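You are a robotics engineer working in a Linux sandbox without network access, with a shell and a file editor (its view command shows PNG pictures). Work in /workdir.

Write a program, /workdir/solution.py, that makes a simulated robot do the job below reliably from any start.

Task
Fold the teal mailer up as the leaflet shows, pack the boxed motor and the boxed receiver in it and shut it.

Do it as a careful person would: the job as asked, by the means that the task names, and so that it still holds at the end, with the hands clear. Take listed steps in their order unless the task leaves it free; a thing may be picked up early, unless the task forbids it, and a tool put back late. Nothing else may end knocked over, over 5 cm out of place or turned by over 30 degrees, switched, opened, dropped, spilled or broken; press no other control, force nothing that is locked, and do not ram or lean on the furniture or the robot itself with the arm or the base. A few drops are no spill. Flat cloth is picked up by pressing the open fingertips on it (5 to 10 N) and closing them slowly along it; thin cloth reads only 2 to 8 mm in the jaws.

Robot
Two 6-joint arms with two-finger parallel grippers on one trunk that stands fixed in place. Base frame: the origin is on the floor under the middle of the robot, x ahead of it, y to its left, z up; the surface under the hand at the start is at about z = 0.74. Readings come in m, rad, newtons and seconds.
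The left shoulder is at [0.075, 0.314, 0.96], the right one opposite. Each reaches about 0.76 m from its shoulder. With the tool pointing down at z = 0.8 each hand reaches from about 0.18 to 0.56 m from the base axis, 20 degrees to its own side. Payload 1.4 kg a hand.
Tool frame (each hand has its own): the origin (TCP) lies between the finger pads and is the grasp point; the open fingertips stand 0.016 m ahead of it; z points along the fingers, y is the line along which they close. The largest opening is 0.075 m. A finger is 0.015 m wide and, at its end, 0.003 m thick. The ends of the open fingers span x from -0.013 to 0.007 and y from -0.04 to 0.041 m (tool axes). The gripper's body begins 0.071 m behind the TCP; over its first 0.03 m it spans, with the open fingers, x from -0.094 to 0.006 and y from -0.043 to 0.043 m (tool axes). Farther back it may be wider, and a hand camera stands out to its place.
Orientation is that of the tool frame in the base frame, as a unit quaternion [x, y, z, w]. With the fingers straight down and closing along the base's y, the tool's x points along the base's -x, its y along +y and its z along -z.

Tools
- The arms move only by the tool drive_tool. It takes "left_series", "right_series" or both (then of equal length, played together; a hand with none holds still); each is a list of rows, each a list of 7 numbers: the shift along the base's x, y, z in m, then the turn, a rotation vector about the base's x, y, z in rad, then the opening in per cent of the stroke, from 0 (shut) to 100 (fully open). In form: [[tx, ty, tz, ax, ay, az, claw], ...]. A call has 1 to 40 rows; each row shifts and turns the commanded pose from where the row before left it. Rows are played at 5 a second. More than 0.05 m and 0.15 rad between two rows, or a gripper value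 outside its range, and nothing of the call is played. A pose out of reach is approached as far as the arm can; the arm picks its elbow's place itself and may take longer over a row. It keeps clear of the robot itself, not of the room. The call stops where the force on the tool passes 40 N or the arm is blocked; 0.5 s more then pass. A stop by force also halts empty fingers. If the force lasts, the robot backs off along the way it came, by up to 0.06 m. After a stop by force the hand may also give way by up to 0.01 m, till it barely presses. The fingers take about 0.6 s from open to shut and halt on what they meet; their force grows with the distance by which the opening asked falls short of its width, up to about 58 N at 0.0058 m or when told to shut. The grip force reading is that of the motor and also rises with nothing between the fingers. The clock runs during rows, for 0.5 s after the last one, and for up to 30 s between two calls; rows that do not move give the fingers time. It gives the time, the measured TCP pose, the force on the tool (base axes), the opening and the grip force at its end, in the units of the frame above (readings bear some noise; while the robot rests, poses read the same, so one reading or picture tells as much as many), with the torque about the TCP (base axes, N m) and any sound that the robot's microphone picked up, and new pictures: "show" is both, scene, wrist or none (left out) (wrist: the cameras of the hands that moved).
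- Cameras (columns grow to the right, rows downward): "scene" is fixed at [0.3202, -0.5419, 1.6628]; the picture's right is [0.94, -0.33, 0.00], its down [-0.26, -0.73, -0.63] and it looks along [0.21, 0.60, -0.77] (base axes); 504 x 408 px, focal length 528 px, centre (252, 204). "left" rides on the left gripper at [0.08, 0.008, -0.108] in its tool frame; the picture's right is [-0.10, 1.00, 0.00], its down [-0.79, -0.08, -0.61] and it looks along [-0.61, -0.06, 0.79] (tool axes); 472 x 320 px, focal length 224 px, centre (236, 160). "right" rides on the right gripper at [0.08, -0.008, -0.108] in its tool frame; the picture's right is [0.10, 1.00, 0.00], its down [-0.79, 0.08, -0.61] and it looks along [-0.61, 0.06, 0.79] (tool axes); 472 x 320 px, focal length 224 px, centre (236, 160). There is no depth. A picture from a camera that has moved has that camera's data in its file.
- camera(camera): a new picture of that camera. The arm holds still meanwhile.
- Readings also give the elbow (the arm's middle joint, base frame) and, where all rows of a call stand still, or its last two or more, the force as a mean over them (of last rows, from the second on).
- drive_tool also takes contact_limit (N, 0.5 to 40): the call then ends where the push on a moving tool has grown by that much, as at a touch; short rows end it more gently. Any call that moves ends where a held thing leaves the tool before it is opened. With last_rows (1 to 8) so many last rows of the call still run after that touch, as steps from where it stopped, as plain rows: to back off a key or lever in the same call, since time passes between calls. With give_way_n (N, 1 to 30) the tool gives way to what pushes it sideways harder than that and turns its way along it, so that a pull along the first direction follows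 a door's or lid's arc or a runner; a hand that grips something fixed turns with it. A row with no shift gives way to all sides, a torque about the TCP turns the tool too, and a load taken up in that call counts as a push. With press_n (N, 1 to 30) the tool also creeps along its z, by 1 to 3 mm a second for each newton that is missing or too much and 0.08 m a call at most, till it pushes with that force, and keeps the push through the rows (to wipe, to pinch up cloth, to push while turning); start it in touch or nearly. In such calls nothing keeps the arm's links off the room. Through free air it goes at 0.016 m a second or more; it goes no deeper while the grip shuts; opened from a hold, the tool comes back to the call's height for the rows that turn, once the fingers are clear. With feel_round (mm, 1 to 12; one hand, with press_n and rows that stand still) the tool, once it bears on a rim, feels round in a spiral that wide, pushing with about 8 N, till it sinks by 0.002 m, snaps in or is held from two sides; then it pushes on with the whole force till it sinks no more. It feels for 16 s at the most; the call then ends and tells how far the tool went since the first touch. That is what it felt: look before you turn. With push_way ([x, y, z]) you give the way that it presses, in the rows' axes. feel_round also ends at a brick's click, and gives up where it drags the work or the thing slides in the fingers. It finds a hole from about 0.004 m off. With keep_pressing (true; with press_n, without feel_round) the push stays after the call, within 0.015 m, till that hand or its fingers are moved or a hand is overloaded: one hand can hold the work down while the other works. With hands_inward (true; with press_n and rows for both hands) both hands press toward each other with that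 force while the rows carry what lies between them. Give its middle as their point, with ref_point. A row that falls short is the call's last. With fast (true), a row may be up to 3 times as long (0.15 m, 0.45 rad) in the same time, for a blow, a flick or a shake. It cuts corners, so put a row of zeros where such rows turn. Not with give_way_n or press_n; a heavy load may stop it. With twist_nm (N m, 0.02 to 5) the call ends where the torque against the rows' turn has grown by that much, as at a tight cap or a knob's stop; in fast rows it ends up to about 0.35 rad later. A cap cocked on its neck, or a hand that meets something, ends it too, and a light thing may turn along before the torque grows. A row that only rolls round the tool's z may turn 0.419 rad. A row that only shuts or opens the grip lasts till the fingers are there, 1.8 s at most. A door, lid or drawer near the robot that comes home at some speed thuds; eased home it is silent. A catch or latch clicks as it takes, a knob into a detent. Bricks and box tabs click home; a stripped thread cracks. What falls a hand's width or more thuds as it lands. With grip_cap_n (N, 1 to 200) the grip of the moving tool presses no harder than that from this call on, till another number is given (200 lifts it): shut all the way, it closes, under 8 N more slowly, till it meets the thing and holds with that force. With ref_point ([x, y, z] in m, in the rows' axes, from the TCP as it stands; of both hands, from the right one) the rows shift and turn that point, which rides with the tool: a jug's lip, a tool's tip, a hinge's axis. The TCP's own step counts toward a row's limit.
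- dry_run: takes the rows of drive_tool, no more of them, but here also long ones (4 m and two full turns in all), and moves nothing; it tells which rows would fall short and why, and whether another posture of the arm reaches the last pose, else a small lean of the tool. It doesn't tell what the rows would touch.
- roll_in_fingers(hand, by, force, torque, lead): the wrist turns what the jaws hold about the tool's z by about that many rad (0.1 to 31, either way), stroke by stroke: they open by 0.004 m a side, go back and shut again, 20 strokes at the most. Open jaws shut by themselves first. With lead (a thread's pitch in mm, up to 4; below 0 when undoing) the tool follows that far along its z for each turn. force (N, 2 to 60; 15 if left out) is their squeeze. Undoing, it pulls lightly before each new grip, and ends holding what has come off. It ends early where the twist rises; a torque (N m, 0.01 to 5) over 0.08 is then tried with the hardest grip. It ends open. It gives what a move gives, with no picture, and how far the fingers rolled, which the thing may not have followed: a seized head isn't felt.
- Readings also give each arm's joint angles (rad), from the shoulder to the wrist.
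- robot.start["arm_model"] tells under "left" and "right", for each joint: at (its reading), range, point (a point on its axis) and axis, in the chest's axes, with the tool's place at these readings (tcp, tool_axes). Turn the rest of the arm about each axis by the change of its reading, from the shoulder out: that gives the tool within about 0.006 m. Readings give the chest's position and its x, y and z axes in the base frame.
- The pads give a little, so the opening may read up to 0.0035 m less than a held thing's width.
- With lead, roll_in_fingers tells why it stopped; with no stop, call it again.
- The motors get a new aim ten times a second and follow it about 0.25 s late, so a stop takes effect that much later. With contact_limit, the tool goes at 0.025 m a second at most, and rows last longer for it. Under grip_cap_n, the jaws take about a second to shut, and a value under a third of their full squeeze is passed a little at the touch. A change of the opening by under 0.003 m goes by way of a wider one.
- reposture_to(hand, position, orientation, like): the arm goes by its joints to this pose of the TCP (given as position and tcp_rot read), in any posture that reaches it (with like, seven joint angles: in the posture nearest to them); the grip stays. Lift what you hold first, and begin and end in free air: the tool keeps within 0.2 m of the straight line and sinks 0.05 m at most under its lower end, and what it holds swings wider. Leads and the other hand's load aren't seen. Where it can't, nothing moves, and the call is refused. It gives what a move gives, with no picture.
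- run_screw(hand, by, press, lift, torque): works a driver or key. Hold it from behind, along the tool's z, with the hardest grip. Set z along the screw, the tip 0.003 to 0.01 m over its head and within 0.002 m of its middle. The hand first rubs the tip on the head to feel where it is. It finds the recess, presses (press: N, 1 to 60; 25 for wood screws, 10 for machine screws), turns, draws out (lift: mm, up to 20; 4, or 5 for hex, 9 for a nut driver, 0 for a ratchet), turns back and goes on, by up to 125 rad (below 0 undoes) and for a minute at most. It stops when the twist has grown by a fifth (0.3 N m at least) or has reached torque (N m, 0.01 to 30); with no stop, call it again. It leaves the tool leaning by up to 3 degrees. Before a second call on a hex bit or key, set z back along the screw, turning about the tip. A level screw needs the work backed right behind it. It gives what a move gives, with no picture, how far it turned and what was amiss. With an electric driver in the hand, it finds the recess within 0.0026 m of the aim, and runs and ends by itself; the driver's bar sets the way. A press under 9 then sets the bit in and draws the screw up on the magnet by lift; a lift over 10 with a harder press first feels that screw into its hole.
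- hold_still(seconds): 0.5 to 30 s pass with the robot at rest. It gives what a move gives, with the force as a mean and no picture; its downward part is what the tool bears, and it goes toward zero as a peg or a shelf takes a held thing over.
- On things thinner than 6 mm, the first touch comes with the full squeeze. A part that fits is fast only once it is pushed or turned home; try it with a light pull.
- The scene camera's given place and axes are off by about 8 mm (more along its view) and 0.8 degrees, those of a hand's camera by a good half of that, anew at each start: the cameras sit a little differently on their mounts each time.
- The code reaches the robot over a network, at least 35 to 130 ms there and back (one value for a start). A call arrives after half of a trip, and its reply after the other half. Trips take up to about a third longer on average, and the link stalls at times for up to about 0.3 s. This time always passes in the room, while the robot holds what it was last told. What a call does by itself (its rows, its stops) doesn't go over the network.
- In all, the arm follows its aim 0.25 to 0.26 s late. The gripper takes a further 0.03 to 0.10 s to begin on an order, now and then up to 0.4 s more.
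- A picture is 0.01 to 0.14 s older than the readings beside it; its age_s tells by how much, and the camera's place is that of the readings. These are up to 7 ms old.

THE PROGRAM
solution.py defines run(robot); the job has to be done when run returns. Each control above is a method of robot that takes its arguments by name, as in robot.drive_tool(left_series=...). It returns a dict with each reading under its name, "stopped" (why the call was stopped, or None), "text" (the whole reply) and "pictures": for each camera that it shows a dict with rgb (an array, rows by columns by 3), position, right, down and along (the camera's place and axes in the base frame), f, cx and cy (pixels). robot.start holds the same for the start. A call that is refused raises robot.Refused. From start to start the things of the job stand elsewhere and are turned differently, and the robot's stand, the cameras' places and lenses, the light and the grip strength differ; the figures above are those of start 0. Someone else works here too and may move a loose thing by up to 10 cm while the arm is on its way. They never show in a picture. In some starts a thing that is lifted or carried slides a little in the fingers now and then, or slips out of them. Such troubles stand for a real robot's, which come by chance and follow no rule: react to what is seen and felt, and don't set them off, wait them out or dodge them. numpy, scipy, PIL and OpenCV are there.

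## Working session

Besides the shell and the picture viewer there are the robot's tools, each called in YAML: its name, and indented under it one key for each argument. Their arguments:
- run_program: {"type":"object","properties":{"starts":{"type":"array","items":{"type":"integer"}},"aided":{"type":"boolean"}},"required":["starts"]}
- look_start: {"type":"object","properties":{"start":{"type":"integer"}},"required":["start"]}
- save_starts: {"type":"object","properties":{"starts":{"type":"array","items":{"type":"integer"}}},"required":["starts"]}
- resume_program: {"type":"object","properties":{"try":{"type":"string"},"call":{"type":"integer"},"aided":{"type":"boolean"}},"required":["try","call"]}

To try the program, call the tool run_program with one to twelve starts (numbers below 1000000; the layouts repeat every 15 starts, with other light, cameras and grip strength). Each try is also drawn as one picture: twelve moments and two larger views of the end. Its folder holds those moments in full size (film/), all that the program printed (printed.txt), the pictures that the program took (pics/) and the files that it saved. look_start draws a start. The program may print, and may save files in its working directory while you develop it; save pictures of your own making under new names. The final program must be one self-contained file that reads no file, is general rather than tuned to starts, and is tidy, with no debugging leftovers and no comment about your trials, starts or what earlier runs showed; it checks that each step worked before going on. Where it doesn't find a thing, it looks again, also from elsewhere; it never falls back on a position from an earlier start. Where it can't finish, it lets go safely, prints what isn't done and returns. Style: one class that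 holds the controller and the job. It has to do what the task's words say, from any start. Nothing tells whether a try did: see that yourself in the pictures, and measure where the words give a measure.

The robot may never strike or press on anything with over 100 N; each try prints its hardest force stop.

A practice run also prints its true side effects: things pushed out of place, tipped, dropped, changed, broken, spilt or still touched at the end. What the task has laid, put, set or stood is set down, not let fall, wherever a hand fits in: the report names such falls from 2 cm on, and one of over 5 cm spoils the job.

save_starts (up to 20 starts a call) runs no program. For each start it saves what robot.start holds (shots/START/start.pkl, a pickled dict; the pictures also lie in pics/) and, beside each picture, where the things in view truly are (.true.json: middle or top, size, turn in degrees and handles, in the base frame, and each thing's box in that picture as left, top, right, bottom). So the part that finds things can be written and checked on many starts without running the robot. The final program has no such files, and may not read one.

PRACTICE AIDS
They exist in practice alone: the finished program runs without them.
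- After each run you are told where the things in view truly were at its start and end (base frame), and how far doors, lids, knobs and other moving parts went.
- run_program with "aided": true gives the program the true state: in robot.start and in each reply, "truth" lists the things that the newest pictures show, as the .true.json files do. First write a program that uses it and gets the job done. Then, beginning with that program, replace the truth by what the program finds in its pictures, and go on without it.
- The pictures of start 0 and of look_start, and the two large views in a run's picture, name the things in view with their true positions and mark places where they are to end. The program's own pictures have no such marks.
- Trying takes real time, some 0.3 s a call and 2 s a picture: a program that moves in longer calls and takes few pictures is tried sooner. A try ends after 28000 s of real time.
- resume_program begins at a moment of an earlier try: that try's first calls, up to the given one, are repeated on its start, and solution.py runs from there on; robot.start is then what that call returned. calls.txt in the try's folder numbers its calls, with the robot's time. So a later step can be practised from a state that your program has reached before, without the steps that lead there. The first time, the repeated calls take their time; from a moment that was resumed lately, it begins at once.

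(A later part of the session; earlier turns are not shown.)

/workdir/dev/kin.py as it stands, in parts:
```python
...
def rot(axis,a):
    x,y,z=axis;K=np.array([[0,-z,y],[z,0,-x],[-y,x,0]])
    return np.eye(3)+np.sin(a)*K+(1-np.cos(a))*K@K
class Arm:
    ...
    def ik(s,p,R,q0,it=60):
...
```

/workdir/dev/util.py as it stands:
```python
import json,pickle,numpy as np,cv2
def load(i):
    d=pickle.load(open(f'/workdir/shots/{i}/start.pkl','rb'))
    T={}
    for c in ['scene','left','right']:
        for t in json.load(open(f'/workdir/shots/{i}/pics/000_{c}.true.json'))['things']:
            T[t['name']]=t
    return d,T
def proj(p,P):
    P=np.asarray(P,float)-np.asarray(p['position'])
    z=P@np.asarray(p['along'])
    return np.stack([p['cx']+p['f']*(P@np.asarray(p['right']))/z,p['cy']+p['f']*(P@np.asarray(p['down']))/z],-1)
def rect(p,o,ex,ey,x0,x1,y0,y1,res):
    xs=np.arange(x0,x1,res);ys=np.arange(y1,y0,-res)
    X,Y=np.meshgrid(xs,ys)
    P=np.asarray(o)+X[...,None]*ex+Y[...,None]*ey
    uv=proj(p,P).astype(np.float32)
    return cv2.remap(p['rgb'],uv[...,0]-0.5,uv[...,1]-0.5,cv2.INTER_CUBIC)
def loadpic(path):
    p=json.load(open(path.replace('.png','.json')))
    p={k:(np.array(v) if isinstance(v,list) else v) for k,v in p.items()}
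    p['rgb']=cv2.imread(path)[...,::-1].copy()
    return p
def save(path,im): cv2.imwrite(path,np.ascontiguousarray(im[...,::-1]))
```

View /workdir/pics/a.png

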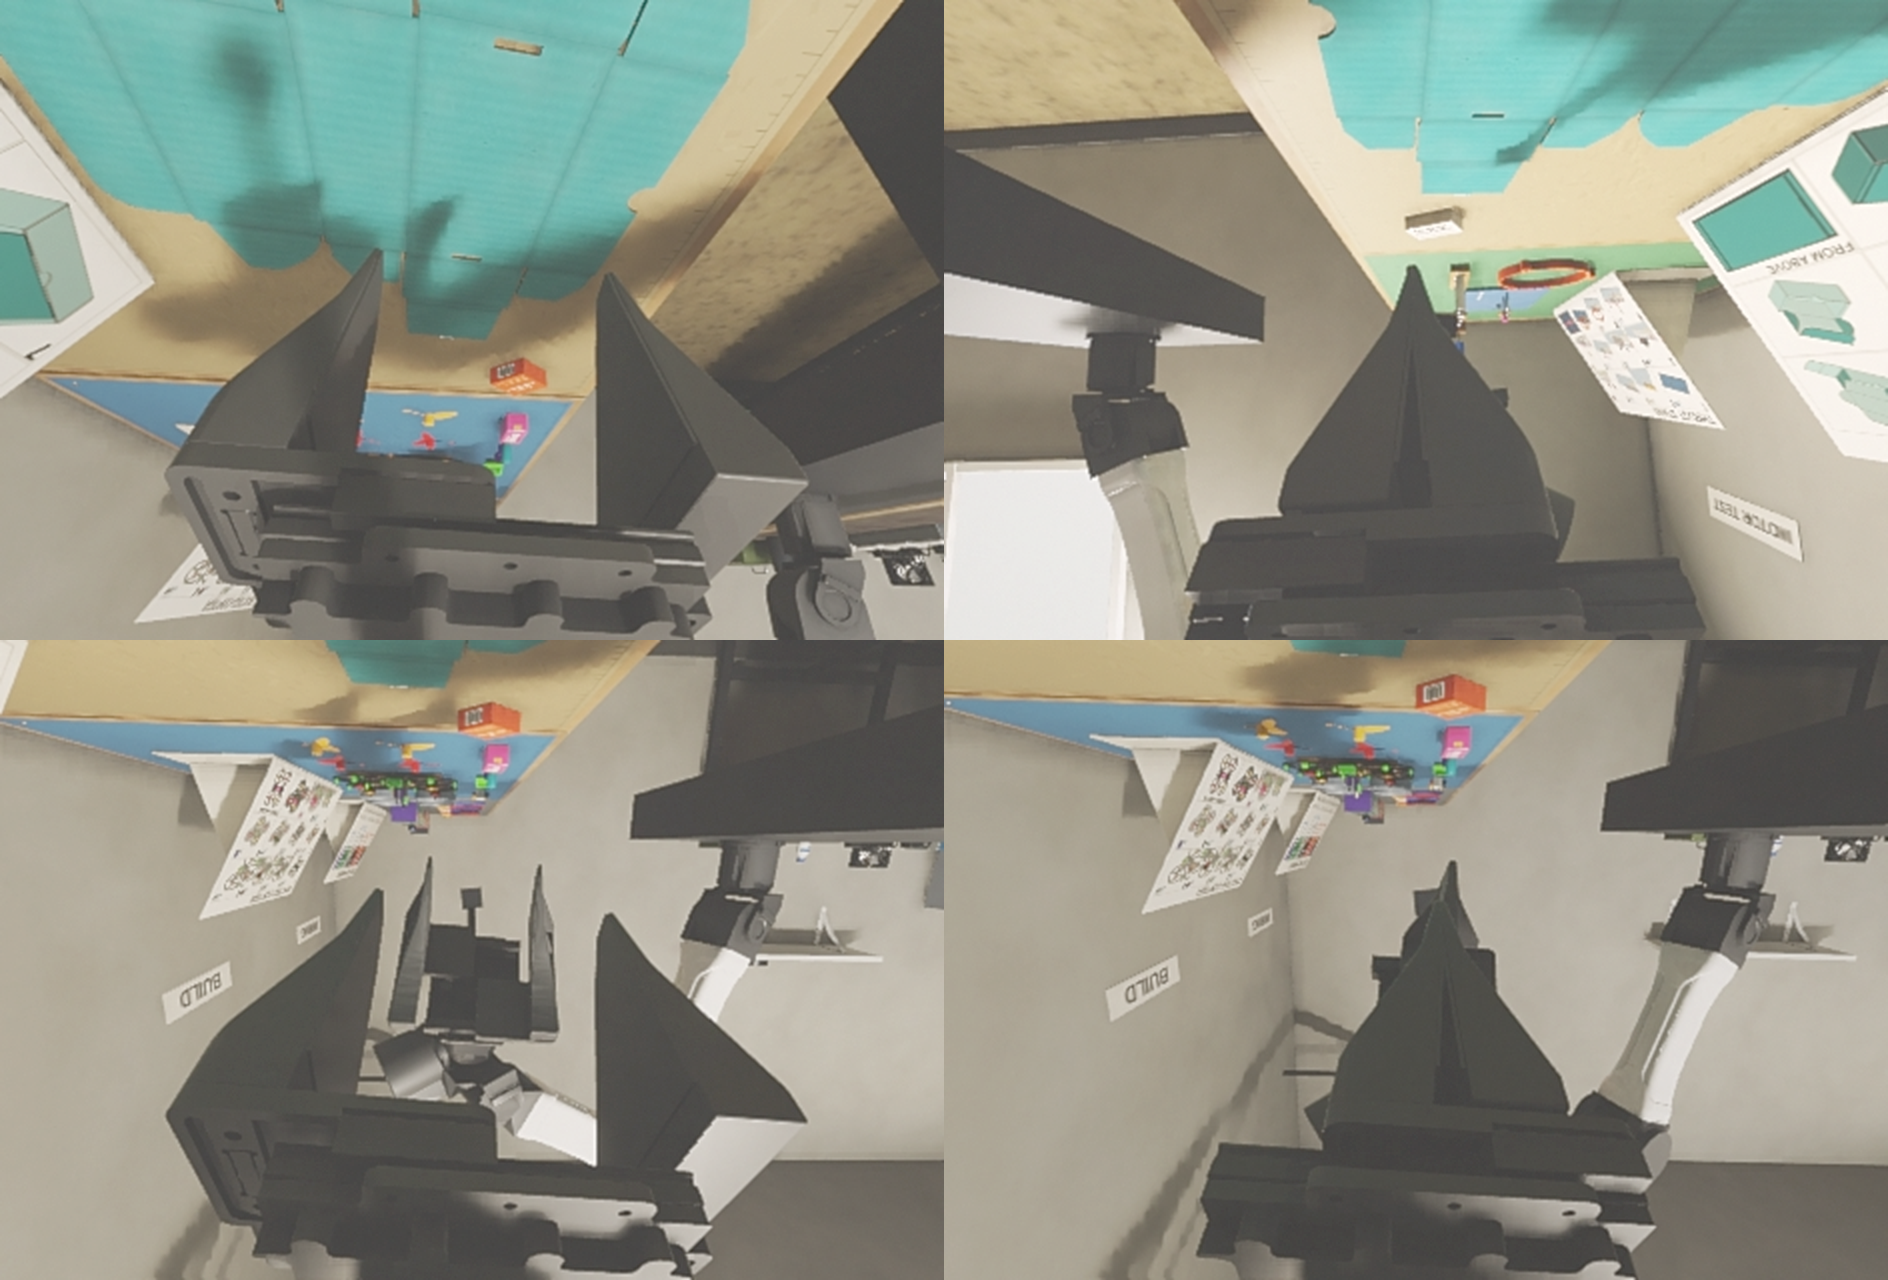

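```bash
cd /workdir/dev; cat > lib1.py <<'E'
np.set_printoptions(precision=4,suppress=True,linewidth=170)
H=('left','right')
def tool(z,x):
    z=np.array(z,float);z/=np.linalg.norm(z);x=np.array(x,float);x=x-z*(x@z);x/=np.linalg.norm(x)
    return np.c_[x,np.cross(z,x),z]
def Rz(d): return rot([0,0,1],np.radians(d))
def Rx(d): return rot([1,0,0],np.radians(d))
def Ry(d): return rot([0,1,0],np.radians(d))
DOWN=np.diag([-1.,1,-1])
LOG=open('log.txt','w')
def log(*a): print(*a,file=LOG,flush=True)
class B:
    def __init__(s,robot):
        s.r=robot;s.o=robot.start;s.cmd={};s.g={};s.arm={};s.n=0
        for h in H:
            s.cmd[h]=s.pose(h);s.g[h]=float(np.clip(s.o[h+'_gripper_width']/.075*100,0,100))
            s.arm[h]=Arm(ARM[h])
        s.M=(np.zeros(3),np.eye(3));s.truth(True)
    def truth(s,setM=False):
        T={t['name']:t for t in s.o.get('truth') or []}
        if 'teal mailer' in T:
            t=T['teal mailer']
            if setM: s.M=(np.array([*t['centre'][:2],.74]),Rz(t['yaw']))
            log('   M',t['centre'],t['yaw'],t['tilt'],{''.join(w[0] for w in n.split()[2:]):round(t['now']) for n,t in sorted(T.items()) if 'now' in t and 'teal' in n})
    def pose(s,h): return np.array(s.o[h+'_position']),Rot.from_quat(s.o[h+'_tcp_rot']).as_matrix()
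    def W(s,p,R,g,off=(0,0,.016)):
        "tip point p (mm, mailer frame), tool rotation R (mailer frame) -> waypoint"
        Rw=s.M[1]@R
        return (s.M[0]+s.M[1]@np.array(p)/1000-Rw@np.array(off),Rw,g)
    def rep(s,tag,hs):
        for h in hs:
            p,R=s.pose(h);c,Rc=s.cmd[h]
            tip=s.M[1].T@(p+R[:,2]*.016-s.M[0])*1000
            log(f"{s.n} {tag} t={s.o['time_s']} {h[0]} tip={tip.round(1)} err={(s.M[1].T@(p-c)*1000).round(1)} rerr={np.degrees(Rot.from_matrix(R@Rc.T).as_rotvec()).round(1)} F={(s.M[1].T@s.o[h+'_force']).round(1)} w={s.o[h+'_gripper_width']} {s.o['stopped'] or ''}")
        ex=[l for l in s.o['text'].split('\n') if not l.startswith(('left','right','time_s','chest'))]
        if ex: log('   ',ex)
        if s.o.get('pictures'): s.truth()
    def rows(s,h,wps,v,w):
        rows=[];p0,R0=s.cmd[h];q=np.array(s.o[h+'_joint angles'])[J];g0=s.g[h]
        for wp in wps:
            p,R,g=wp[:3]
            d=p-p0;rv=Rot.from_matrix(R@R0.T).as_rotvec()
            N=max(1,int(np.ceil(np.linalg.norm(d)/v-1e-6)),int(np.ceil(np.linalg.norm(rv)/w-1e-6)))
            if len(wp)>3: N=wp[3]
            for k in range(1,N+1):
                q,e=s.arm[h].ik(p0+d*k/N,Rot.from_rotvec(rv*k/N).as_matrix()@R0,q)
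                if e>1e-3: log('   UNREACH',h,p0+d*k/N,q,e)
                rows.append([*map(float,d/N),*map(float,rv/N),float(g)])
            p0,R0,g0=p,R,g
        return rows,(p0,R0),g0
    def go(s,tag='',v=.03,w=.12,**kw):
        tg={h:kw.pop(h) for h in H if h in kw}
        a={};c={}
        for h,wps in tg.items():
            a[h],c[h],s.g[h]=s.rows(h,wps if isinstance(wps,list) else [wps],v,w)
        N=max(map(len,a.values()))
        for h in a: a[h]+=[[0]*6+[s.g[h]]]*(N-len(a[h]))
        for i in range(0,N,40):
            k=dict(kw)
            if i+40<N: k.pop('show',None)
            s.o=s.r.drive_tool(**{h+'_series':a[h][i:i+40] for h in a},**k);s.n+=1
        s.cmd.update(c)
        s.rep(tag,tg)
        if s.o['stopped']:
            for h in tg: s.cmd[h]=s.pose(h)
        return s.o
E
python3 - <<'E'
import pickle
d=pickle.load(open('/workdir/shots/0/start.pkl','rb'))
open('/workdir/dev/arm.py','w').write('ARM='+repr(d['arm_model'])+'\n')
E
cat > e2.py <<'E'
def run(robot):
    b=B(robot);W=b.W
    D=Rz(90)@DOWN   # camera towards the front wall
    RL=Rx(22)@Ry(-20)@D
    RR=Ry(10)@D
    b.go('app',left=[W([-30,0,120],RL,0),W([-30,0,15],RL,0)],right=[W([215,0,120],RR,0),W([215,0,15],RR,0)],show='both')
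    for z in (10,5,0,-5,-10):
        b.go('press',left=W([-30,0,z],RL,0),right=W([215,0,max(z,-3)],RR,0),v=.005)
    for x in (205,200,195,190):
        b.go('push',right=W([x,0,-3],RR,0),v=.003,show='both' if x==190 else 'none')
    for a in (5,10,20,35,50,70,90):
        t=np.radians(a);r=108 if a<15 else 100
        b.go(f'lift{a}',right=W([82+r*np.cos(t),0,r*np.sin(t)],RR,0),v=.005,show='both')
    b.go('off',right=W([220,0,130],RR,0),v=.01,show='both')
    b.o=robot.hold_still(seconds=10);b.go('wait',right=W([220,0,130],RR,0),show='scene')
E
cat > mk.sh <<'E'
#!/bin/sh
cd /workdir/dev; cat kin.py arm.py lib1.py "$@" > ../solution.py
E
chmod +x mk.sh; ./mk.sh e2.py; python3 -c "
from kin import *
print(rot([0,0,1],np.pi/2)@np.diag([-1.,1,-1]))
print(rot([1,0,0],np.radians(22))@rot([0,1,0],np.radians(-20))@[0,0,-1], rot([0,1,0],np.radians(10))@[0,0,-1])"
```

```text
[[-1.11022302e-16 -1.00000000e+00  0.00000000e+00]
 [-1.00000000e+00  1.11022302e-16  0.00000000e+00]
 [ 0.00000000e+00  0.00000000e+00 -1.00000000e+00]]
[ 0.34202014  0.35201505 -0.87126783] [-0.17364818  0.         -0.98480775]
```

run_program:
  starts: [3]
  aided: true

```text
start 3: the program ran to its end; ended at 37 s after 20 calls; force stops 0; side effects: mb box is still touched; picture: runs/004_start3/film.png
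truly, at the start (base frame, m): teal mailer middle [0.452, -0.034, 0.741], turned -96.0 degrees; boxed motor middle [0.39, 0.242, 0.75], turned 45.0 degrees; teal mailer inside top [0.456, -0.034, 0.743], turned -96.0 degrees; boxed receiver middle [0.404, -0.3, 0.748], turned 23.0 degrees; teal mailer right front ear middle [0.371, -0.125, 0.741], turned to -0.0 degrees (shut 90.0, open 0.0); teal mailer right inner wall middle [0.434, -0.208, 0.741], turned to -0.0 degrees (shut 90.0, open 0.0); teal mailer right wall top middle [0.437, -0.177, 0.741], turned to -0.0 degrees (shut 90.0, open 0.0); teal mailer right outer wall middle [0.441, -0.145, 0.741], turned to -0.0 degrees (shut 90.0, open 0.0); teal mailer left front ear middle [0.39, 0.072, 0.741], turned to -0.0 degrees (shut 90.0, open 0.0); teal mailer front wall middle [0.379, -0.026, 0.741], turned to 0.0 degrees (shut 90.0, open 0.0); teal mailer right back ear middle [0.513, -0.139, 0.741], turned to 0.0 degrees (shut 90.0, open 0.0); teal mailer left outer wall middle [0.462, 0.078, 0.741], turned to -0.0 degrees (shut 90.0, open 0.0); teal mailer left wall top middle [0.466, 0.11, 0.741], turned to -0.0 degrees (shut 90.0, open 0.0); teal mailer left inner wall middle [0.469, 0.14, 0.741], turned to -0.0 degrees (shut 90.0, open 0.0); teal mailer back wall middle [0.524, -0.041, 0.741], turned to -0.0 degrees (shut 90.0, open 0.0); teal mailer right lid wing middle [0.586, -0.14, 0.741], turned to 0.0 degrees (shut 90.0, open 0.0)
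truly, at the end (base frame, m): teal mailer middle [0.453, -0.035, 0.741], turned -96.0 degrees; boxed motor middle [0.39, 0.242, 0.75], turned 45.0 degrees; teal mailer inside top [0.457, -0.035, 0.743], turned -96.0 degrees; boxed receiver middle [0.404, -0.3, 0.748], turned 23.0 degrees; teal mailer left outer wall middle [0.465, 0.077, 0.741], turned to 0.0 degrees (shut 90.0, open 0.0); teal mailer front wall middle [0.381, -0.027, 0.742], turned to 0.0 degrees (shut 90.0, open 0.0); teal mailer back wall middle [0.526, -0.043, 0.741], turned to 0.0 degrees (shut 90.0, open 0.0); teal mailer left front ear middle [0.393, 0.071, 0.742], turned to 0.0 degrees (shut 90.0, open 0.0); teal mailer left back ear middle [0.534, 0.056, 0.742], turned to 0.0 degrees (shut 90.0, open 0.0); teal mailer left wall top middle [0.468, 0.108, 0.742], turned to -0.0 degrees (shut 90.0, open 0.0); teal mailer left inner wall middle [0.472, 0.139, 0.742], turned to -0.0 degrees (shut 90.0, open 0.0); teal mailer right inner wall middle [0.434, -0.209, 0.742], turned to 0.1 degrees (shut 90.0, open 0.0); teal mailer lid middle [0.597, -0.05, 0.742], turned to -0.0 degrees (shut 90.0, open 0.0); teal mailer left lid wing middle [0.606, 0.042, 0.741], turned to 0.0 degrees (shut 90.0, open 0.0); teal mailer right outer wall middle [0.441, -0.146, 0.742], turned to 0.1 degrees (shut 90.0, open 0.0); teal mailer right wall top middle [0.438, -0.178, 0.742], turned to -0.0 degrees (shut 90.0, open 0.0)
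truly, parts that move: teal mailer right front ear turns from 90 (shut) to 0 (open) degrees: -0 at the start, -0 to -0 on the way, -0 at the end; teal mailer right inner wall turns from 90 (shut) to 0 (open) degrees: -0 at the start, -0 to 1.4 on the way, 0.1 at the end; teal mailer right wall top turns from 90 (shut) to 0 (open) degrees: -0 at the start, -0 to 1.6 on the way, -0 at the end; teal mailer right outer wall turns from 90 (shut) to 0 (open) degrees: -0 at the start, -0 to 2.2 on the way, 0.1 at the end; teal mailer left front ear turns from 90 (shut) to 0 (open) degrees: -0 at the start, -0 to -0 on the way, 0 at the end; teal mailer front wall turns from 90 (shut) to 0 (open) degrees: 0 at the start, 0 to 0.1 on the way, 0 at the end; teal mailer right back ear turns from 90 (shut) to 0 (open) degrees: 0 at the start, 0 to 0 on the way, 0 at the end; teal mailer left outer wall turns from 90 (shut) to 0 (open) degrees: -0 at the start, -0 to -0 on the way, 0 at the end
```

```bash
cd /workdir/runs/004_start3; ls; cut -c1-220 log.txt; ls pics | grep png | tr '\n' ' '; cat > /workdir/dev/mont.py <<'E'
import sys,glob
from PIL import Image,ImageDraw
# mont.py rundir scale cols names...
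d=sorted(glob.glob('/workdir/runs/'+sys.argv[1]+'*'))[0];sc=float(sys.argv[2]);c=int(sys.argv[3]);ims=[]
for n in sys.argv[4:]:
    n,*crop=n.split(':')
    for f in sorted(glob.glob(f'{d}/pics/{n}*.png')) or sorted(glob.glob(f'{d}/{n}*.png')):
        im=Image.open(f).convert('RGB');s=sc
        if crop:
            b=list(map(int,crop[0].split(',')));s=sc*472/(b[2]-b[0]);im=im.crop(b)
        im=im.resize((int(im.width*s),int(im.height*s)),Image.LANCZOS).point(lambda v:255*(v/255)**.85)
        ImageDraw.Draw(im).text((3,3),f.split('/')[-1][:-4],fill=(255,255,0));ims.append(im)
W=max(i.width for i in ims);rows=[ims[i:i+c] for i in range(0,len(ims),c)]
M=Image.new('RGB',(W*c,sum(max(i.height for i in r) for r in rows)));y=0
for r in rows:
    for k,i in enumerate(r): M.paste(i,(k*W,y))
    y+=max(i.height for i in r)
M.save('/workdir/pics/a.png')
E
python3 /workdir/dev/mont.py 004 1.3 3 010_ 013_
```

```text
calls.txt
film
film.png
log.txt
pics
printed.txt
solution.py
   M [0.452, -0.034, 0.741] -96.0 0 {'bw': 0, 'fw': 0, 'lfe': 0, 'liw': 0, 'low': 0, 'lwt': 0, 'rbe': 0, 'rfe': 0, 'riw': 0, 'rlw': 0, 'row': 0, 'rwt': 0}
1 app t=3.0 l tip=[-29.6   4.2  23.2] err=[0.3 4.1 8.2] rerr=[-0.2 -0.6  0.2] F=[-0.6 -0.1  1.6] w=0.0 
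1 app t=3.0 r tip=[214.    4.8  21.9] err=[-1.1  4.6  6.9] rerr=[-0.2 -0.8 -0.2] F=[-0.7  0.4  0.8] w=0.0 
   M [0.452, -0.034, 0.741] -96.0 0 {'bw': 0, 'fw': 0, 'lbe': 0, 'lfe': 0, 'liw': 0, 'low': 0, 'lwt': 0, 'rbe': 0, 'rfe': 0, 'riw': 0, 'row': 0, 'rwt': 0}
2 press t=3.8 l tip=[-30.5   2.7  16.8] err=[-0.5  2.6  6.8] rerr=[-0.1 -0.4  0.1] F=[0.7 0.8 1.4] w=0.0 
2 press t=3.8 r tip=[214.3   3.   15.3] err=[-0.7  2.9  5.3] rerr=[-0.1 -0.4 -0.2] F=[-0.7 -0.6  1.3] w=0.0 
3 press t=4.5 l tip=[-30.3   3.   12.8] err=[-0.3  2.9  7.8] rerr=[-0.1 -0.4  0.1] F=[ 0.5 -0.9  2.6] w=0.0 
3 press t=4.5 r tip=[214.2   4.3  11.5] err=[-0.8  4.1  6.5] rerr=[-0.2 -0.6 -0.2] F=[-0.3 -0.2  1.2] w=0.0 
4 press t=5.3 l tip=[-30.2   3.3  10.3] err=[-0.2  3.2 10.3] rerr=[-0.1 -0.5  0.2] F=[0.2 0.  2.6] w=0.0 
4 press t=5.3 r tip=[214.1   4.9   6.4] err=[-0.9  4.7  6.4] rerr=[-0.2 -0.7 -0.2] F=[ 0.3 -0.2  2.2] w=0.0 
5 press t=6.1 l tip=[-29.5   3.3   9.4] err=[ 0.4  3.2 14.4] rerr=[-0.3 -0.5  0.1] F=[-1.4 -4.7  5.8] w=0.0 
5 press t=6.1 r tip=[214.6   4.7   3.2] err=[-0.5  4.5  6.2] rerr=[-0.2 -0.6 -0.2] F=[ 0.6 -1.1  0.6] w=0.0 
6 press t=6.8 l tip=[-28.4   4.1   9.4] err=[ 1.5  4.  19.3] rerr=[-0.8 -0.5  0. ] F=[-1.1 -1.9  6.2] w=0.0 
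6 press t=6.8 r tip=[214.6   4.6   3.1] err=[-0.5  4.4  6.1] rerr=[-0.2 -0.6 -0.2] F=[0.9 0.1 1.2] w=0.0 
7 push t=8.2 r tip=[207.3   2.9   1.3] err=[2.3 2.8 4.3] rerr=[-0.2 -0.6 -0. ] F=[0.2 0.1 1.3] w=0.0 
8 push t=9.1 r tip=[206.    2.4   1.3] err=[5.9 2.2 4.3] rerr=[-0.3 -0.6 -0.2] F=[ 1.  -1.5  1.5] w=0.0 
9 push t=10.1 r tip=[205.4   2.2   1. ] err=[10.2  2.1  4. ] rerr=[-0.7 -0.6 -0.3] F=[ 3.4 -1.7  3.9] w=0.0 
10 push t=11.1 r tip=[204.8   2.1   0.9] err=[14.3  2.   3.9] rerr=[-2.  -0.3 -0.1] F=[ 4.5 -2.1  3.5] w=0.0 
   M [0.453, -0.035, 0.741] -96.0 0 {'bw': 0, 'fw': 0, 'lbe': 0, 'lfe': 0, 'liw': 0, 'low': 0, 'lwt': 0, 'rbe': 0, 'rfe': 0, 'riw': 0, 'row': 0, 'rwt': 0}
11 lift5 t=12.2 r tip=[204.9   1.3   2.7] err=[14.7  1.3 -6.7] rerr=[-2.1  0.1 -0.1] F=[ 3.4  0.8 -1.5] w=0.0 
   M [0.453, -0.035, 0.741] -96.0 0 {'bw': 0, 'fw': 0, 'lbe': 0, 'lfe': 0, 'liw': 0, 'low': 0, 'lwt': 0, 'rbe': 0, 'rfe': 0, 'riw': 0, 'row': 0, 'rwt': 0}
12 lift10 t=13.2 r tip=[204.2   0.2  10. ] err=[15.2  0.2 -8.6] rerr=[-2.5  0.1 -0.1] F=[ 3.5  0.2 -1.9] w=0.0 
   M [0.453, -0.035, 0.741] -96.0 0 {'bw': 0, 'fw': 0, 'lbe': 0, 'lfe': 0, 'liw': 0, 'low': 0, 'lwt': 0, 'rbe': 0, 'rfe': 0, 'riw': 1, 'row': 2, 'rwt': 2}
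13 lift20 t=14.6 r tip=[179.9  -5.3  27. ] err=[ 3.7 -5.  -7.2] rerr=[-1.   1.2  0.4] F=[ 0.5 -0.5 -2.2] w=0.0 
   M [0.453, -0.035, 0.741] -96.0 0 {'bw': 0, 'fw': 0, 'lbe': 0, 'lfe': 0, 'liw': 0, 'low': 0, 'lwt': 0, 'rbe': 0, 'rfe': 0, 'riw': 0, 'row': 0, 'rwt': 0}
14 lift35 t=16.4 r tip=[168.5  -3.1  50.9] err=[ 4.3 -2.8 -6.4] rerr=[-0.6  1.  -0. ] F=[ 1.1 -3.1 -1. ] w=0.0 
   M [0.453, -0.035, 0.741] -96.0 0 {'bw': 0, 'fw': 0, 'lbe': 0, 'lfe': 0, 'liw': 0, 'low': 0, 'lwt': 0, 'rbe': 0, 'rfe': 0, 'riw': 0, 'row': 0, 'rwt': 0}
15 lift50 t=18.1 r tip=[149.5  -2.8  69.1] err=[ 3.  -2.5 -7.5] rerr=[-0.5  1.  -0. ] F=[ 0.5 -0.  -1.3] w=0.0 
   M [0.453, -0.035, 0.741] -96.0 0 {'bw': 0, 'fw': 0, 'lbe': 0, 'lfe': 0, 'liw': 0, 'low': 0, 'lwt': 0, 'rbe': 0, 'rfe': 0, 'riw': 0, 'row': 0, 'rwt': 0}
16 lift70 t=20.1 r tip=[118.5  -0.3  91.1] err=[ 2.3 -0.2 -2.8] rerr=[-0.1  0.2  0. ] F=[ 1.  -1.6 -1.2] w=0.0 
   M [0.453, -0.035, 0.741] -96.0 0 {'bw': 0, 'fw': 0, 'lbe': 0, 'lfe': 0, 'liw': 0, 'low': 0, 'lwt': 0, 'rbe': 0, 'rfe': 0, 'riw': 0, 'row': 0, 'rwt': 0}
17 lift90 t=22.1 r tip=[ 83.7  -1.  102.7] err=[ 1.8 -1.1  2.6] rerr=[ 0.4 -0.4 -0. ] F=[ 2.3 -4.3  0.1] w=0.0 
   M [0.453, -0.035, 0.741] -96.0 0 {'bw': 0, 'fw': 0, 'lbe': 0, 'lfe': 0, 'liw': 0, 'low': 0, 'lwt': 0, 'rbe': 0, 'rfe': 0, 'riw': 0, 'row': 0, 'rwt': 0}
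18 off t=25.7 r tip=[217.8  -0.5 126.1] err=[-2.3 -0.5 -3.9] rerr=[-0.3  0.3 -0.2] F=[-0.1  3.2 -0.4] w=0.0 
   M [0.453, -0.035, 0.741] -96.0 0 {'bw': 0, 'fw': 0, 'lbe': 0, 'lfe': 0, 'liw': 0, 'llw': 0, 'low': 0, 'lwt': 0, 'l': 0, 'riw': 0, 'row': 0, 'rwt': 0}
19 wait t=37.0 r tip=[218.2  -0.7 126.3] err=[-1.9 -0.6 -3.7] rerr=[-0.3  0.3 -0.3] F=[-1.2  2.9 -1. ] w=0.0 
   M [0.453, -0.035, 0.741] -96.0 0 {'bw': 0, 'fw': 0, 'lbe': 0, 'lfe': 0, 'liw': 0, 'llw': 0, 'low': 0, 'lwt': 0, 'l': 0, 'riw': 0, 'row': 0, 'rwt': 0}
000_left.png 000_right.png 000_scene.png 001_left.png 001_right.png 001_scene.png 011_right.png 011_scene.png 012_right.png 012_scene.png 013_right.png 013_scene.png 014_right.png 014_scene.png 015_right.png 015_scene.png 016_right.png 016_scene.png 017_right.png 017_scene.png 018_right.png 018_scene.png 019_right.png 019_scene.png 022_scene.png 
```

View /workdir/pics/a.png

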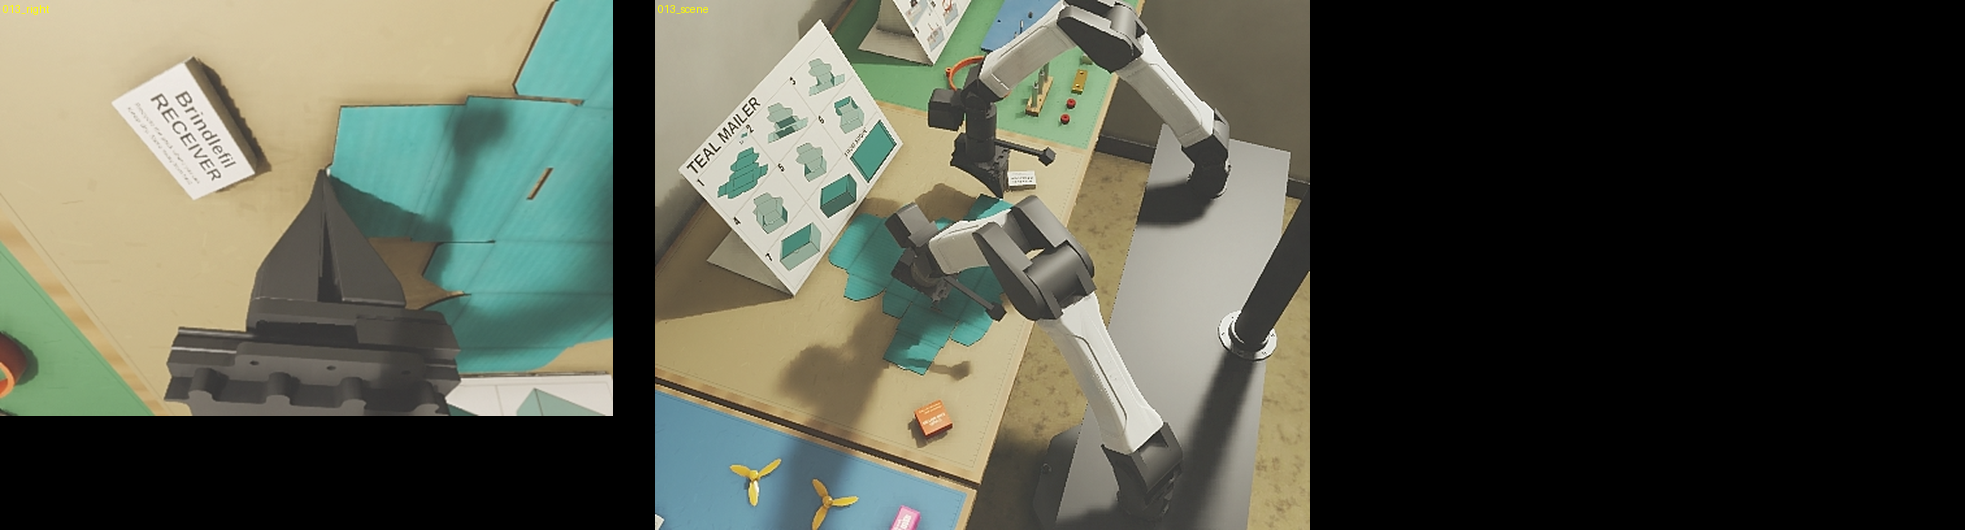

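```bash
cd /workdir/dev; cat > e2.py <<'E'
def run(robot):
    b=B(robot);W=b.W
    D=Rz(90)@DOWN   # camera towards the front wall
    RL=Rx(22)@Ry(-20)@D
    RR=Ry(55)@D
    o=(0,-.016,.016)
    b.go('app',left=[W([-30,0,120],RL,0),W([-30,0,15],RL,0),W([-30,0,-15],RL,0)],right=[W([215,22,120],RR,40,o),W([215,22,15],RR,40,o)],show='scene')
    for z in (0,-5,-10):
        b.go('press',right=W([215,22,z],RR,40,o),v=.005)
    for x in (200,190,180):
        b.go('push',right=W([x,22,-10],RR,40,o),v=.003,show='both' if x<195 else 'none')
    for x,z in ((180,0),(178,8),(172,15),(160,25)):
        b.go('lift',right=W([x,22,z],RR,40,o),v=.003,show='both')
E
./mk.sh e2.py
```

```text
(no output)
```

run_program:
  starts: [3]
  aided: true

```text
start 3: the program ran to its end; ended at 17 s after 11 calls; force stops 2, the hardest at 40 N; side effects: none; picture: runs/005_start3/film.png
truly, at the start (base frame, m): teal mailer middle [0.452, -0.034, 0.741], turned -96.0 degrees; boxed motor middle [0.39, 0.242, 0.75], turned 45.0 degrees; teal mailer inside top [0.456, -0.034, 0.743], turned -96.0 degrees; boxed receiver middle [0.404, -0.3, 0.748], turned 23.0 degrees; teal mailer right front ear middle [0.371, -0.125, 0.741], turned to -0.0 degrees (shut 90.0, open 0.0); teal mailer right inner wall middle [0.434, -0.208, 0.741], turned to -0.0 degrees (shut 90.0, open 0.0); teal mailer right wall top middle [0.437, -0.177, 0.741], turned to -0.0 degrees (shut 90.0, open 0.0); teal mailer right outer wall middle [0.441, -0.145, 0.741], turned to -0.0 degrees (shut 90.0, open 0.0); teal mailer left front ear middle [0.39, 0.072, 0.741], turned to -0.0 degrees (shut 90.0, open 0.0); teal mailer front wall middle [0.379, -0.026, 0.741], turned to 0.0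 degrees (shut 90.0, open 0.0); teal mailer right back ear middle [0.513, -0.139, 0.741], turned to 0.0 degrees (shut 90.0, open 0.0); teal mailer left outer wall middle [0.462, 0.078, 0.741], turned to -0.0 degrees (shut 90.0, open 0.0); teal mailer left wall top middle [0.466, 0.11, 0.741], turned to -0.0 degrees (shut 90.0, open 0.0); teal mailer left inner wall middle [0.469, 0.14, 0.741], turned to -0.0 degrees (shut 90.0, open 0.0); teal mailer back wall middle [0.524, -0.041, 0.741], turned to -0.0 degrees (shut 90.0, open 0.0); teal mailer right lid wing middle [0.586, -0.14, 0.741], turned to 0.0 degrees (shut 90.0, open 0.0)
truly, at the end (base frame, m): teal mailer middle [0.461, 0.001, 0.741], turned -98.0 degrees; boxed motor middle [0.39, 0.242, 0.75], turned 45.0 degrees; teal mailer inside top [0.465, 0.0, 0.743], turned -98.0 degrees; boxed receiver middle [0.404, -0.3, 0.748], turned 23.0 degrees; teal mailer right inner wall middle [0.436, -0.172, 0.742], turned to -0.0 degrees (shut 90.0, open 0.0); teal mailer right wall top middle [0.44, -0.142, 0.742], turned to -0.0 degrees (shut 90.0, open 0.0); teal mailer front wall middle [0.389, 0.011, 0.742], turned to 0.1 degrees (shut 90.0, open 0.0); teal mailer back wall middle [0.533, -0.01, 0.741], turned to 0.0 degrees (shut 90.0, open 0.0); teal mailer right outer wall middle [0.445, -0.11, 0.742], turned to 0.0 degrees (shut 90.0, open 0.0); teal mailer left outer wall middle [0.476, 0.112, 0.741], turned to -0.0 degrees (shut 90.0, open 0.0); teal mailer right back ear middle [0.517, -0.107, 0.742], turned to 0.0 degrees (shut 90.0, open 0.0); teal mailer left front ear middle [0.404, 0.109, 0.742], turned to 0.0 degrees (shut 90.0, open 0.0); teal mailer right front ear middle [0.376, -0.087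, 0.742], turned to 0.0 degrees (shut 90.0, open 0.0); teal mailer left back ear middle [0.545, 0.089, 0.742], turned to 0.1 degrees (shut 90.0, open 0.0); teal mailer left wall top middle [0.481, 0.143, 0.741], turned to 0.0 degrees (shut 90.0, open 0.0); teal mailer lid middle [0.604, -0.02, 0.742], turned to 0.0 degrees (shut 90.0, open 0.0)
truly, parts that move: teal mailer right front ear turns from 90 (shut) to 0 (open) degrees: -0 at the start, -0 to -0 on the way, 0 at the end; teal mailer right inner wall turns from 90 (shut) to 0 (open) degrees: -0 at the start, -0 to -0 on the way, -0 at the end; teal mailer right wall top turns from 90 (shut) to 0 (open) degrees: -0 at the start, -0 to -0 on the way, -0 at the end; teal mailer right outer wall turns from 90 (shut) to 0 (open) degrees: -0 at the start, -0 to 0.1 on the way, 0 at the end; teal mailer left front ear turns from 90 (shut) to 0 (open) degrees: -0 at the start, -0 to -0 on the way, 0 at the end; teal mailer front wall turns from 90 (shut) to 0 (open) degrees: 0 at the start, 0 to 0.1 on the way, 0.1 at the end; teal mailer right back ear turns from 90 (shut) to 0 (open) degrees: 0 at the start, 0 to 0 on the way, 0 at the end; teal mailer left outer wall turns from 90 (shut) to 0 (open) degrees: -0 at the start, -0 to 0.1 on the way, -0 at the end
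```

```bash
cd /workdir/runs/005_start3; cut -c1-220 log.txt; ls pics | grep png | tr '\n' ' '; python3 /workdir/dev/mont.py 005 1.2 3 '0[0-9][1-9]_right:120,40,360,220' '010_right:120,40,360,220'
```

```text
   M [0.452, -0.034, 0.741] -96.0 0 {'bw': 0, 'fw': 0, 'lfe': 0, 'liw': 0, 'low': 0, 'lwt': 0, 'rbe': 0, 'rfe': 0, 'riw': 0, 'rlw': 0, 'row': 0, 'rwt': 0}
1 app t=3.5 l tip=[-26.2   4.7  13.3] err=[ 3.7  4.4 28.2] rerr=[-0.8 -1.   0.5] F=[-1.1 -1.  -0.1] w=0.0 stopped in row 13 (left hand): the force on the tool passed its limit at 40 N (the readings are from after the sto
1 app t=3.5 r tip=[205.9  24.3  32.3] err=[-0.1  2.2  4.3] rerr=[-0.7 -0.4  0.1] F=[-0.7  0.2 -0.4] w=0.0301 stopped in row 13 (left hand): the force on the tool passed its limit at 40 N (the readings are from after the 
    ['stops so far: 1, the hardest at 40 N', 'stopped in row 13 (left hand): the force on the tool passed its limit at 40 N (the readings are from after the stop); the commanded pose is now the measured one']
   M [0.453, -0.032, 0.742] -96.0 0 {'bw': 0, 'fw': 0, 'lbe': 0, 'lfe': 0, 'liw': 0, 'low': 0, 'lwt': 0, 'l': 0, 'rbe': 0, 'riw': 0, 'row': 0, 'rwt': 0}
2 press t=4.8 r tip=[206.3  20.8  20.1] err=[ 0.5 -1.1  7. ] rerr=[-0.1  0.4  0. ] F=[-0.9 -3.8  2.3] w=0.0299 
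    ['stops so far: 1, the hardest at 40 N']
3 press t=5.6 r tip=[206.1  21.1  19.9] err=[ 0.4 -0.9 11.6] rerr=[ 0.7  0.6 -0.2] F=[-1.7 -3.7  4.3] w=0.0299 
    ['stops so far: 1, the hardest at 40 N']
4 press t=6.4 r tip=[205.5  21.4  19.8] err=[-0.2 -0.5 16.4] rerr=[ 1.1  1.  -0.4] F=[-0.3 -4.9  4.9] w=0.0299 
    ['stops so far: 1, the hardest at 40 N']
5 push t=8.0 r tip=[202.5  22.9  20. ] err=[11.9  0.8 16.7] rerr=[ 1.2  2.4 -2.2] F=[7.8 2.  5.6] w=0.0299 
    ['stops so far: 1, the hardest at 40 N']
6 push t=9.4 r tip=[198.7  24.4  20.1] err=[18.   2.1 16.8] rerr=[ 0.9  2.4 -2.8] F=[10.3  0.6  7.8] w=0.0299 
    ['stops so far: 1, the hardest at 40 N']
   M [0.453, -0.032, 0.742] -96.0 0 {'bw': 0, 'fw': 0, 'lbe': 0, 'lfe': 0, 'liw': 0, 'low': 0, 'lwt': 0, 'rbe': 0, 'rfe': 0, 'riw': 0, 'row': 0, 'rwt': 0}
7 push t=10.8 r tip=[190.3  26.8  22. ] err=[19.5  4.5 18.8] rerr=[ 0.7  1.8 -2.5] F=[-0.2 -0.7 -0.2] w=0.0301 stopped in row 4 (right hand): the force on the tool passed its limit at 40 N (the readings are from after th
    ['stops so far: 2, the hardest at 40 N', 'stopped in row 4 (right hand): the force on the tool passed its limit at 40 N (the readings are from after the stop); the commanded pose is now the measured one']
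   M [0.454, -0.026, 0.742] -96.0 0 {'bw': 0, 'fw': 0, 'lbe': 0, 'lfe': 0, 'liw': 0, 'low': 0, 'lwt': 0, 'rbe': 0, 'rfe': 0, 'riw': 0, 'row': 0, 'rwt': 0}
8 lift t=13.0 r tip=[171.2  27.   21. ] err=[0.5 4.8 7.7] rerr=[ 0.6 -0.1 -0.6] F=[1.3 0.6 2.6] w=0.03 
    ['stops so far: 2, the hardest at 40 N']
   M [0.46, -0.008, 0.741] -97.0 0 {'bw': 0, 'fw': 0, 'lbe': 0, 'lfe': 0, 'low': 0, 'lwt': 0, 'l': 0, 'rbe': 0, 'rfe': 0, 'riw': 0, 'row': 0, 'rwt': 0}
9 lift t=14.2 r tip=[171.   26.5  22. ] err=[2.3 4.3 0.7] rerr=[ 0.6 -0.4 -0.5] F=[3.1 3.5 0.9] w=0.03 
    ['stops so far: 2, the hardest at 40 N']
   M [0.46, -0.008, 0.742] -97.0 0 {'bw': 0, 'fw': 0, 'lbe': 0, 'lfe': 0, 'low': 0, 'lwt': 0, 'l': 0, 'rbe': 0, 'rfe': 0, 'riw': 0, 'row': 0, 'rwt': 0}
10 lift t=15.6 r tip=[162.2  21.6  24.3] err=[-0.5 -0.3 -4. ] rerr=[0.7 0.4 0. ] F=[ 0.5  2.9 -2.3] w=0.0298 
    ['stops so far: 2, the hardest at 40 N']
   M [0.461, 0.001, 0.742] -98.0 0 {'bw': 0, 'fw': 0, 'lbe': 0, 'lfe': 0, 'low': 0, 'lwt': 0, 'l': 0, 'rbe': 0, 'rfe': 0, 'riw': 0, 'row': 0, 'rwt': 0}
11 lift t=17.3 r tip=[151.1  22.1  33.8] err=[ 0.4  0.2 -4.5] rerr=[0.7 0.4 0. ] F=[ 1.3  2.9 -1.5] w=0.0298 
    ['stops so far: 2, the hardest at 40 N']
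   M [0.461, 0.001, 0.741] -98.0 0 {'bw': 0, 'fw': 0, 'lbe': 0, 'lfe': 0, 'low': 0, 'lwt': 0, 'l': 0, 'rbe': 0, 'rfe': 0, 'riw': 0, 'row': 0, 'rwt': 0}
000_left.png 000_right.png 000_scene.png 001_scene.png 006_right.png 006_scene.png 007_right.png 007_scene.png 008_right.png 008_scene.png 009_right.png 009_scene.png 010_right.png 010_scene.png 011_right.png 011_scene.png 
```

View /workdir/pics/a.png

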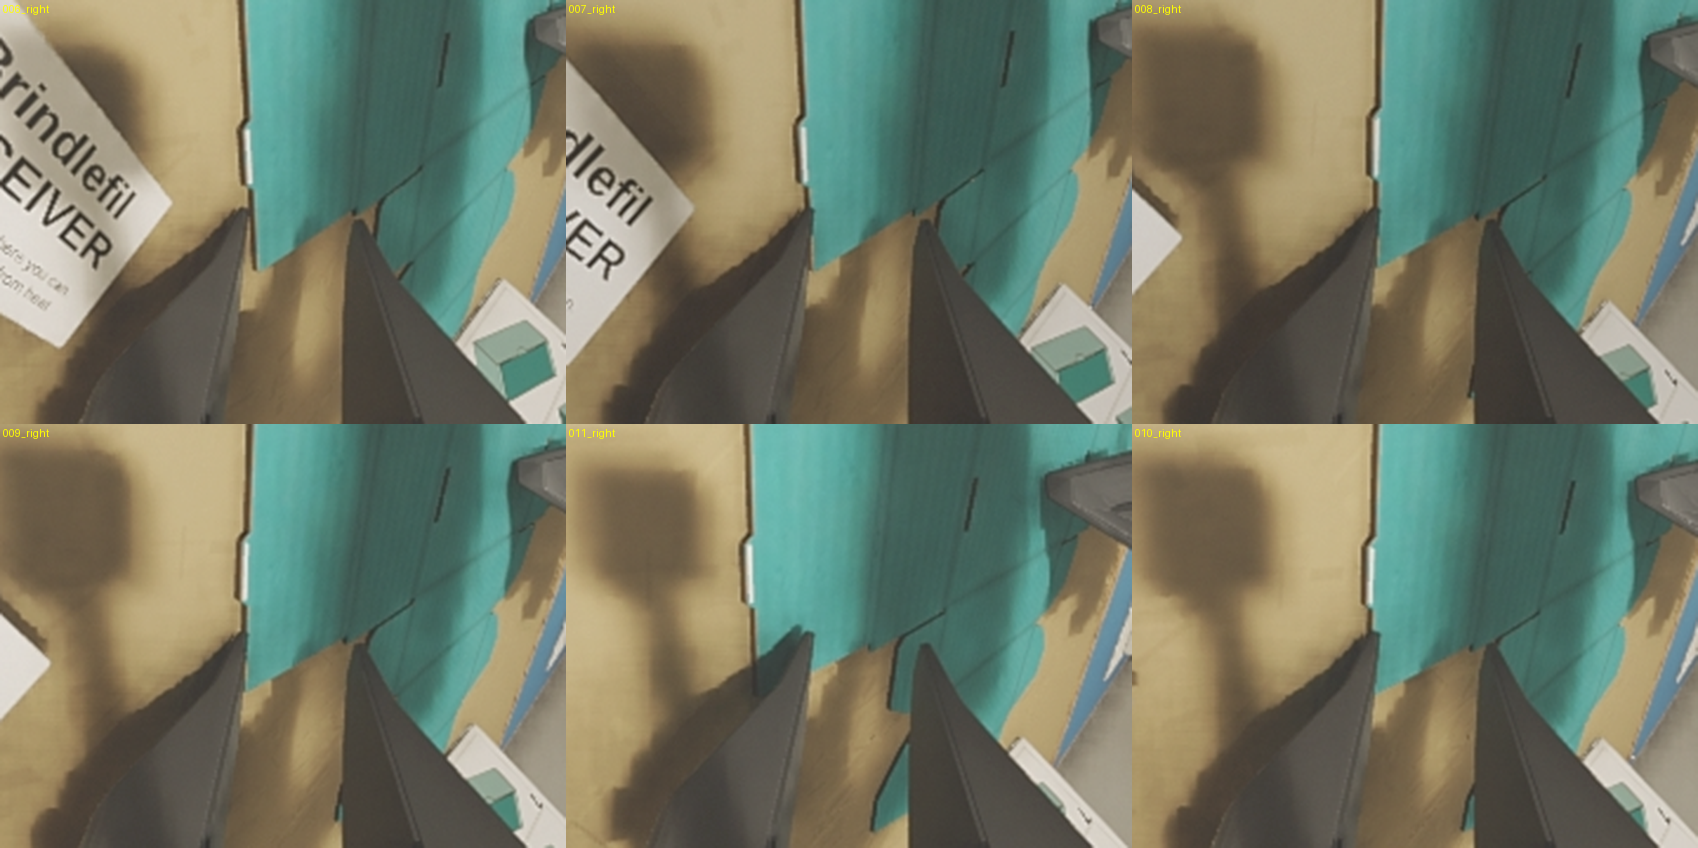

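```bash
cd /workdir/dev; python3 -c "
from util import *
out=[]
for i in range(15):
    d,T=load(i)
    im=rect(d['pictures']['scene'],[0,0,.74],np.array([0,-1.,0]),np.array([1.,0,0]),-.5,.5,.1,.85,.002).copy()
    for x in (.2,.3,.4,.5,.6,.7): cv2.line(im,(0,int((.85-x)/.002)),(500,int((.85-x)/.002)),(255,0,0) if x==.3 else (90,90,90),1)
    cv2.line(im,(250,0),(250,400),(90,90,90),1);cv2.putText(im,str(i),(5,20),0,.7,(255,255,0),2)
    out.append(im)
out.append(out[0]*0)
save('../pics/a.png',np.vstack([np.hstack(out[k:k+4]) for k in range(0,16,4)]))
"
```

```text
(no output)
```

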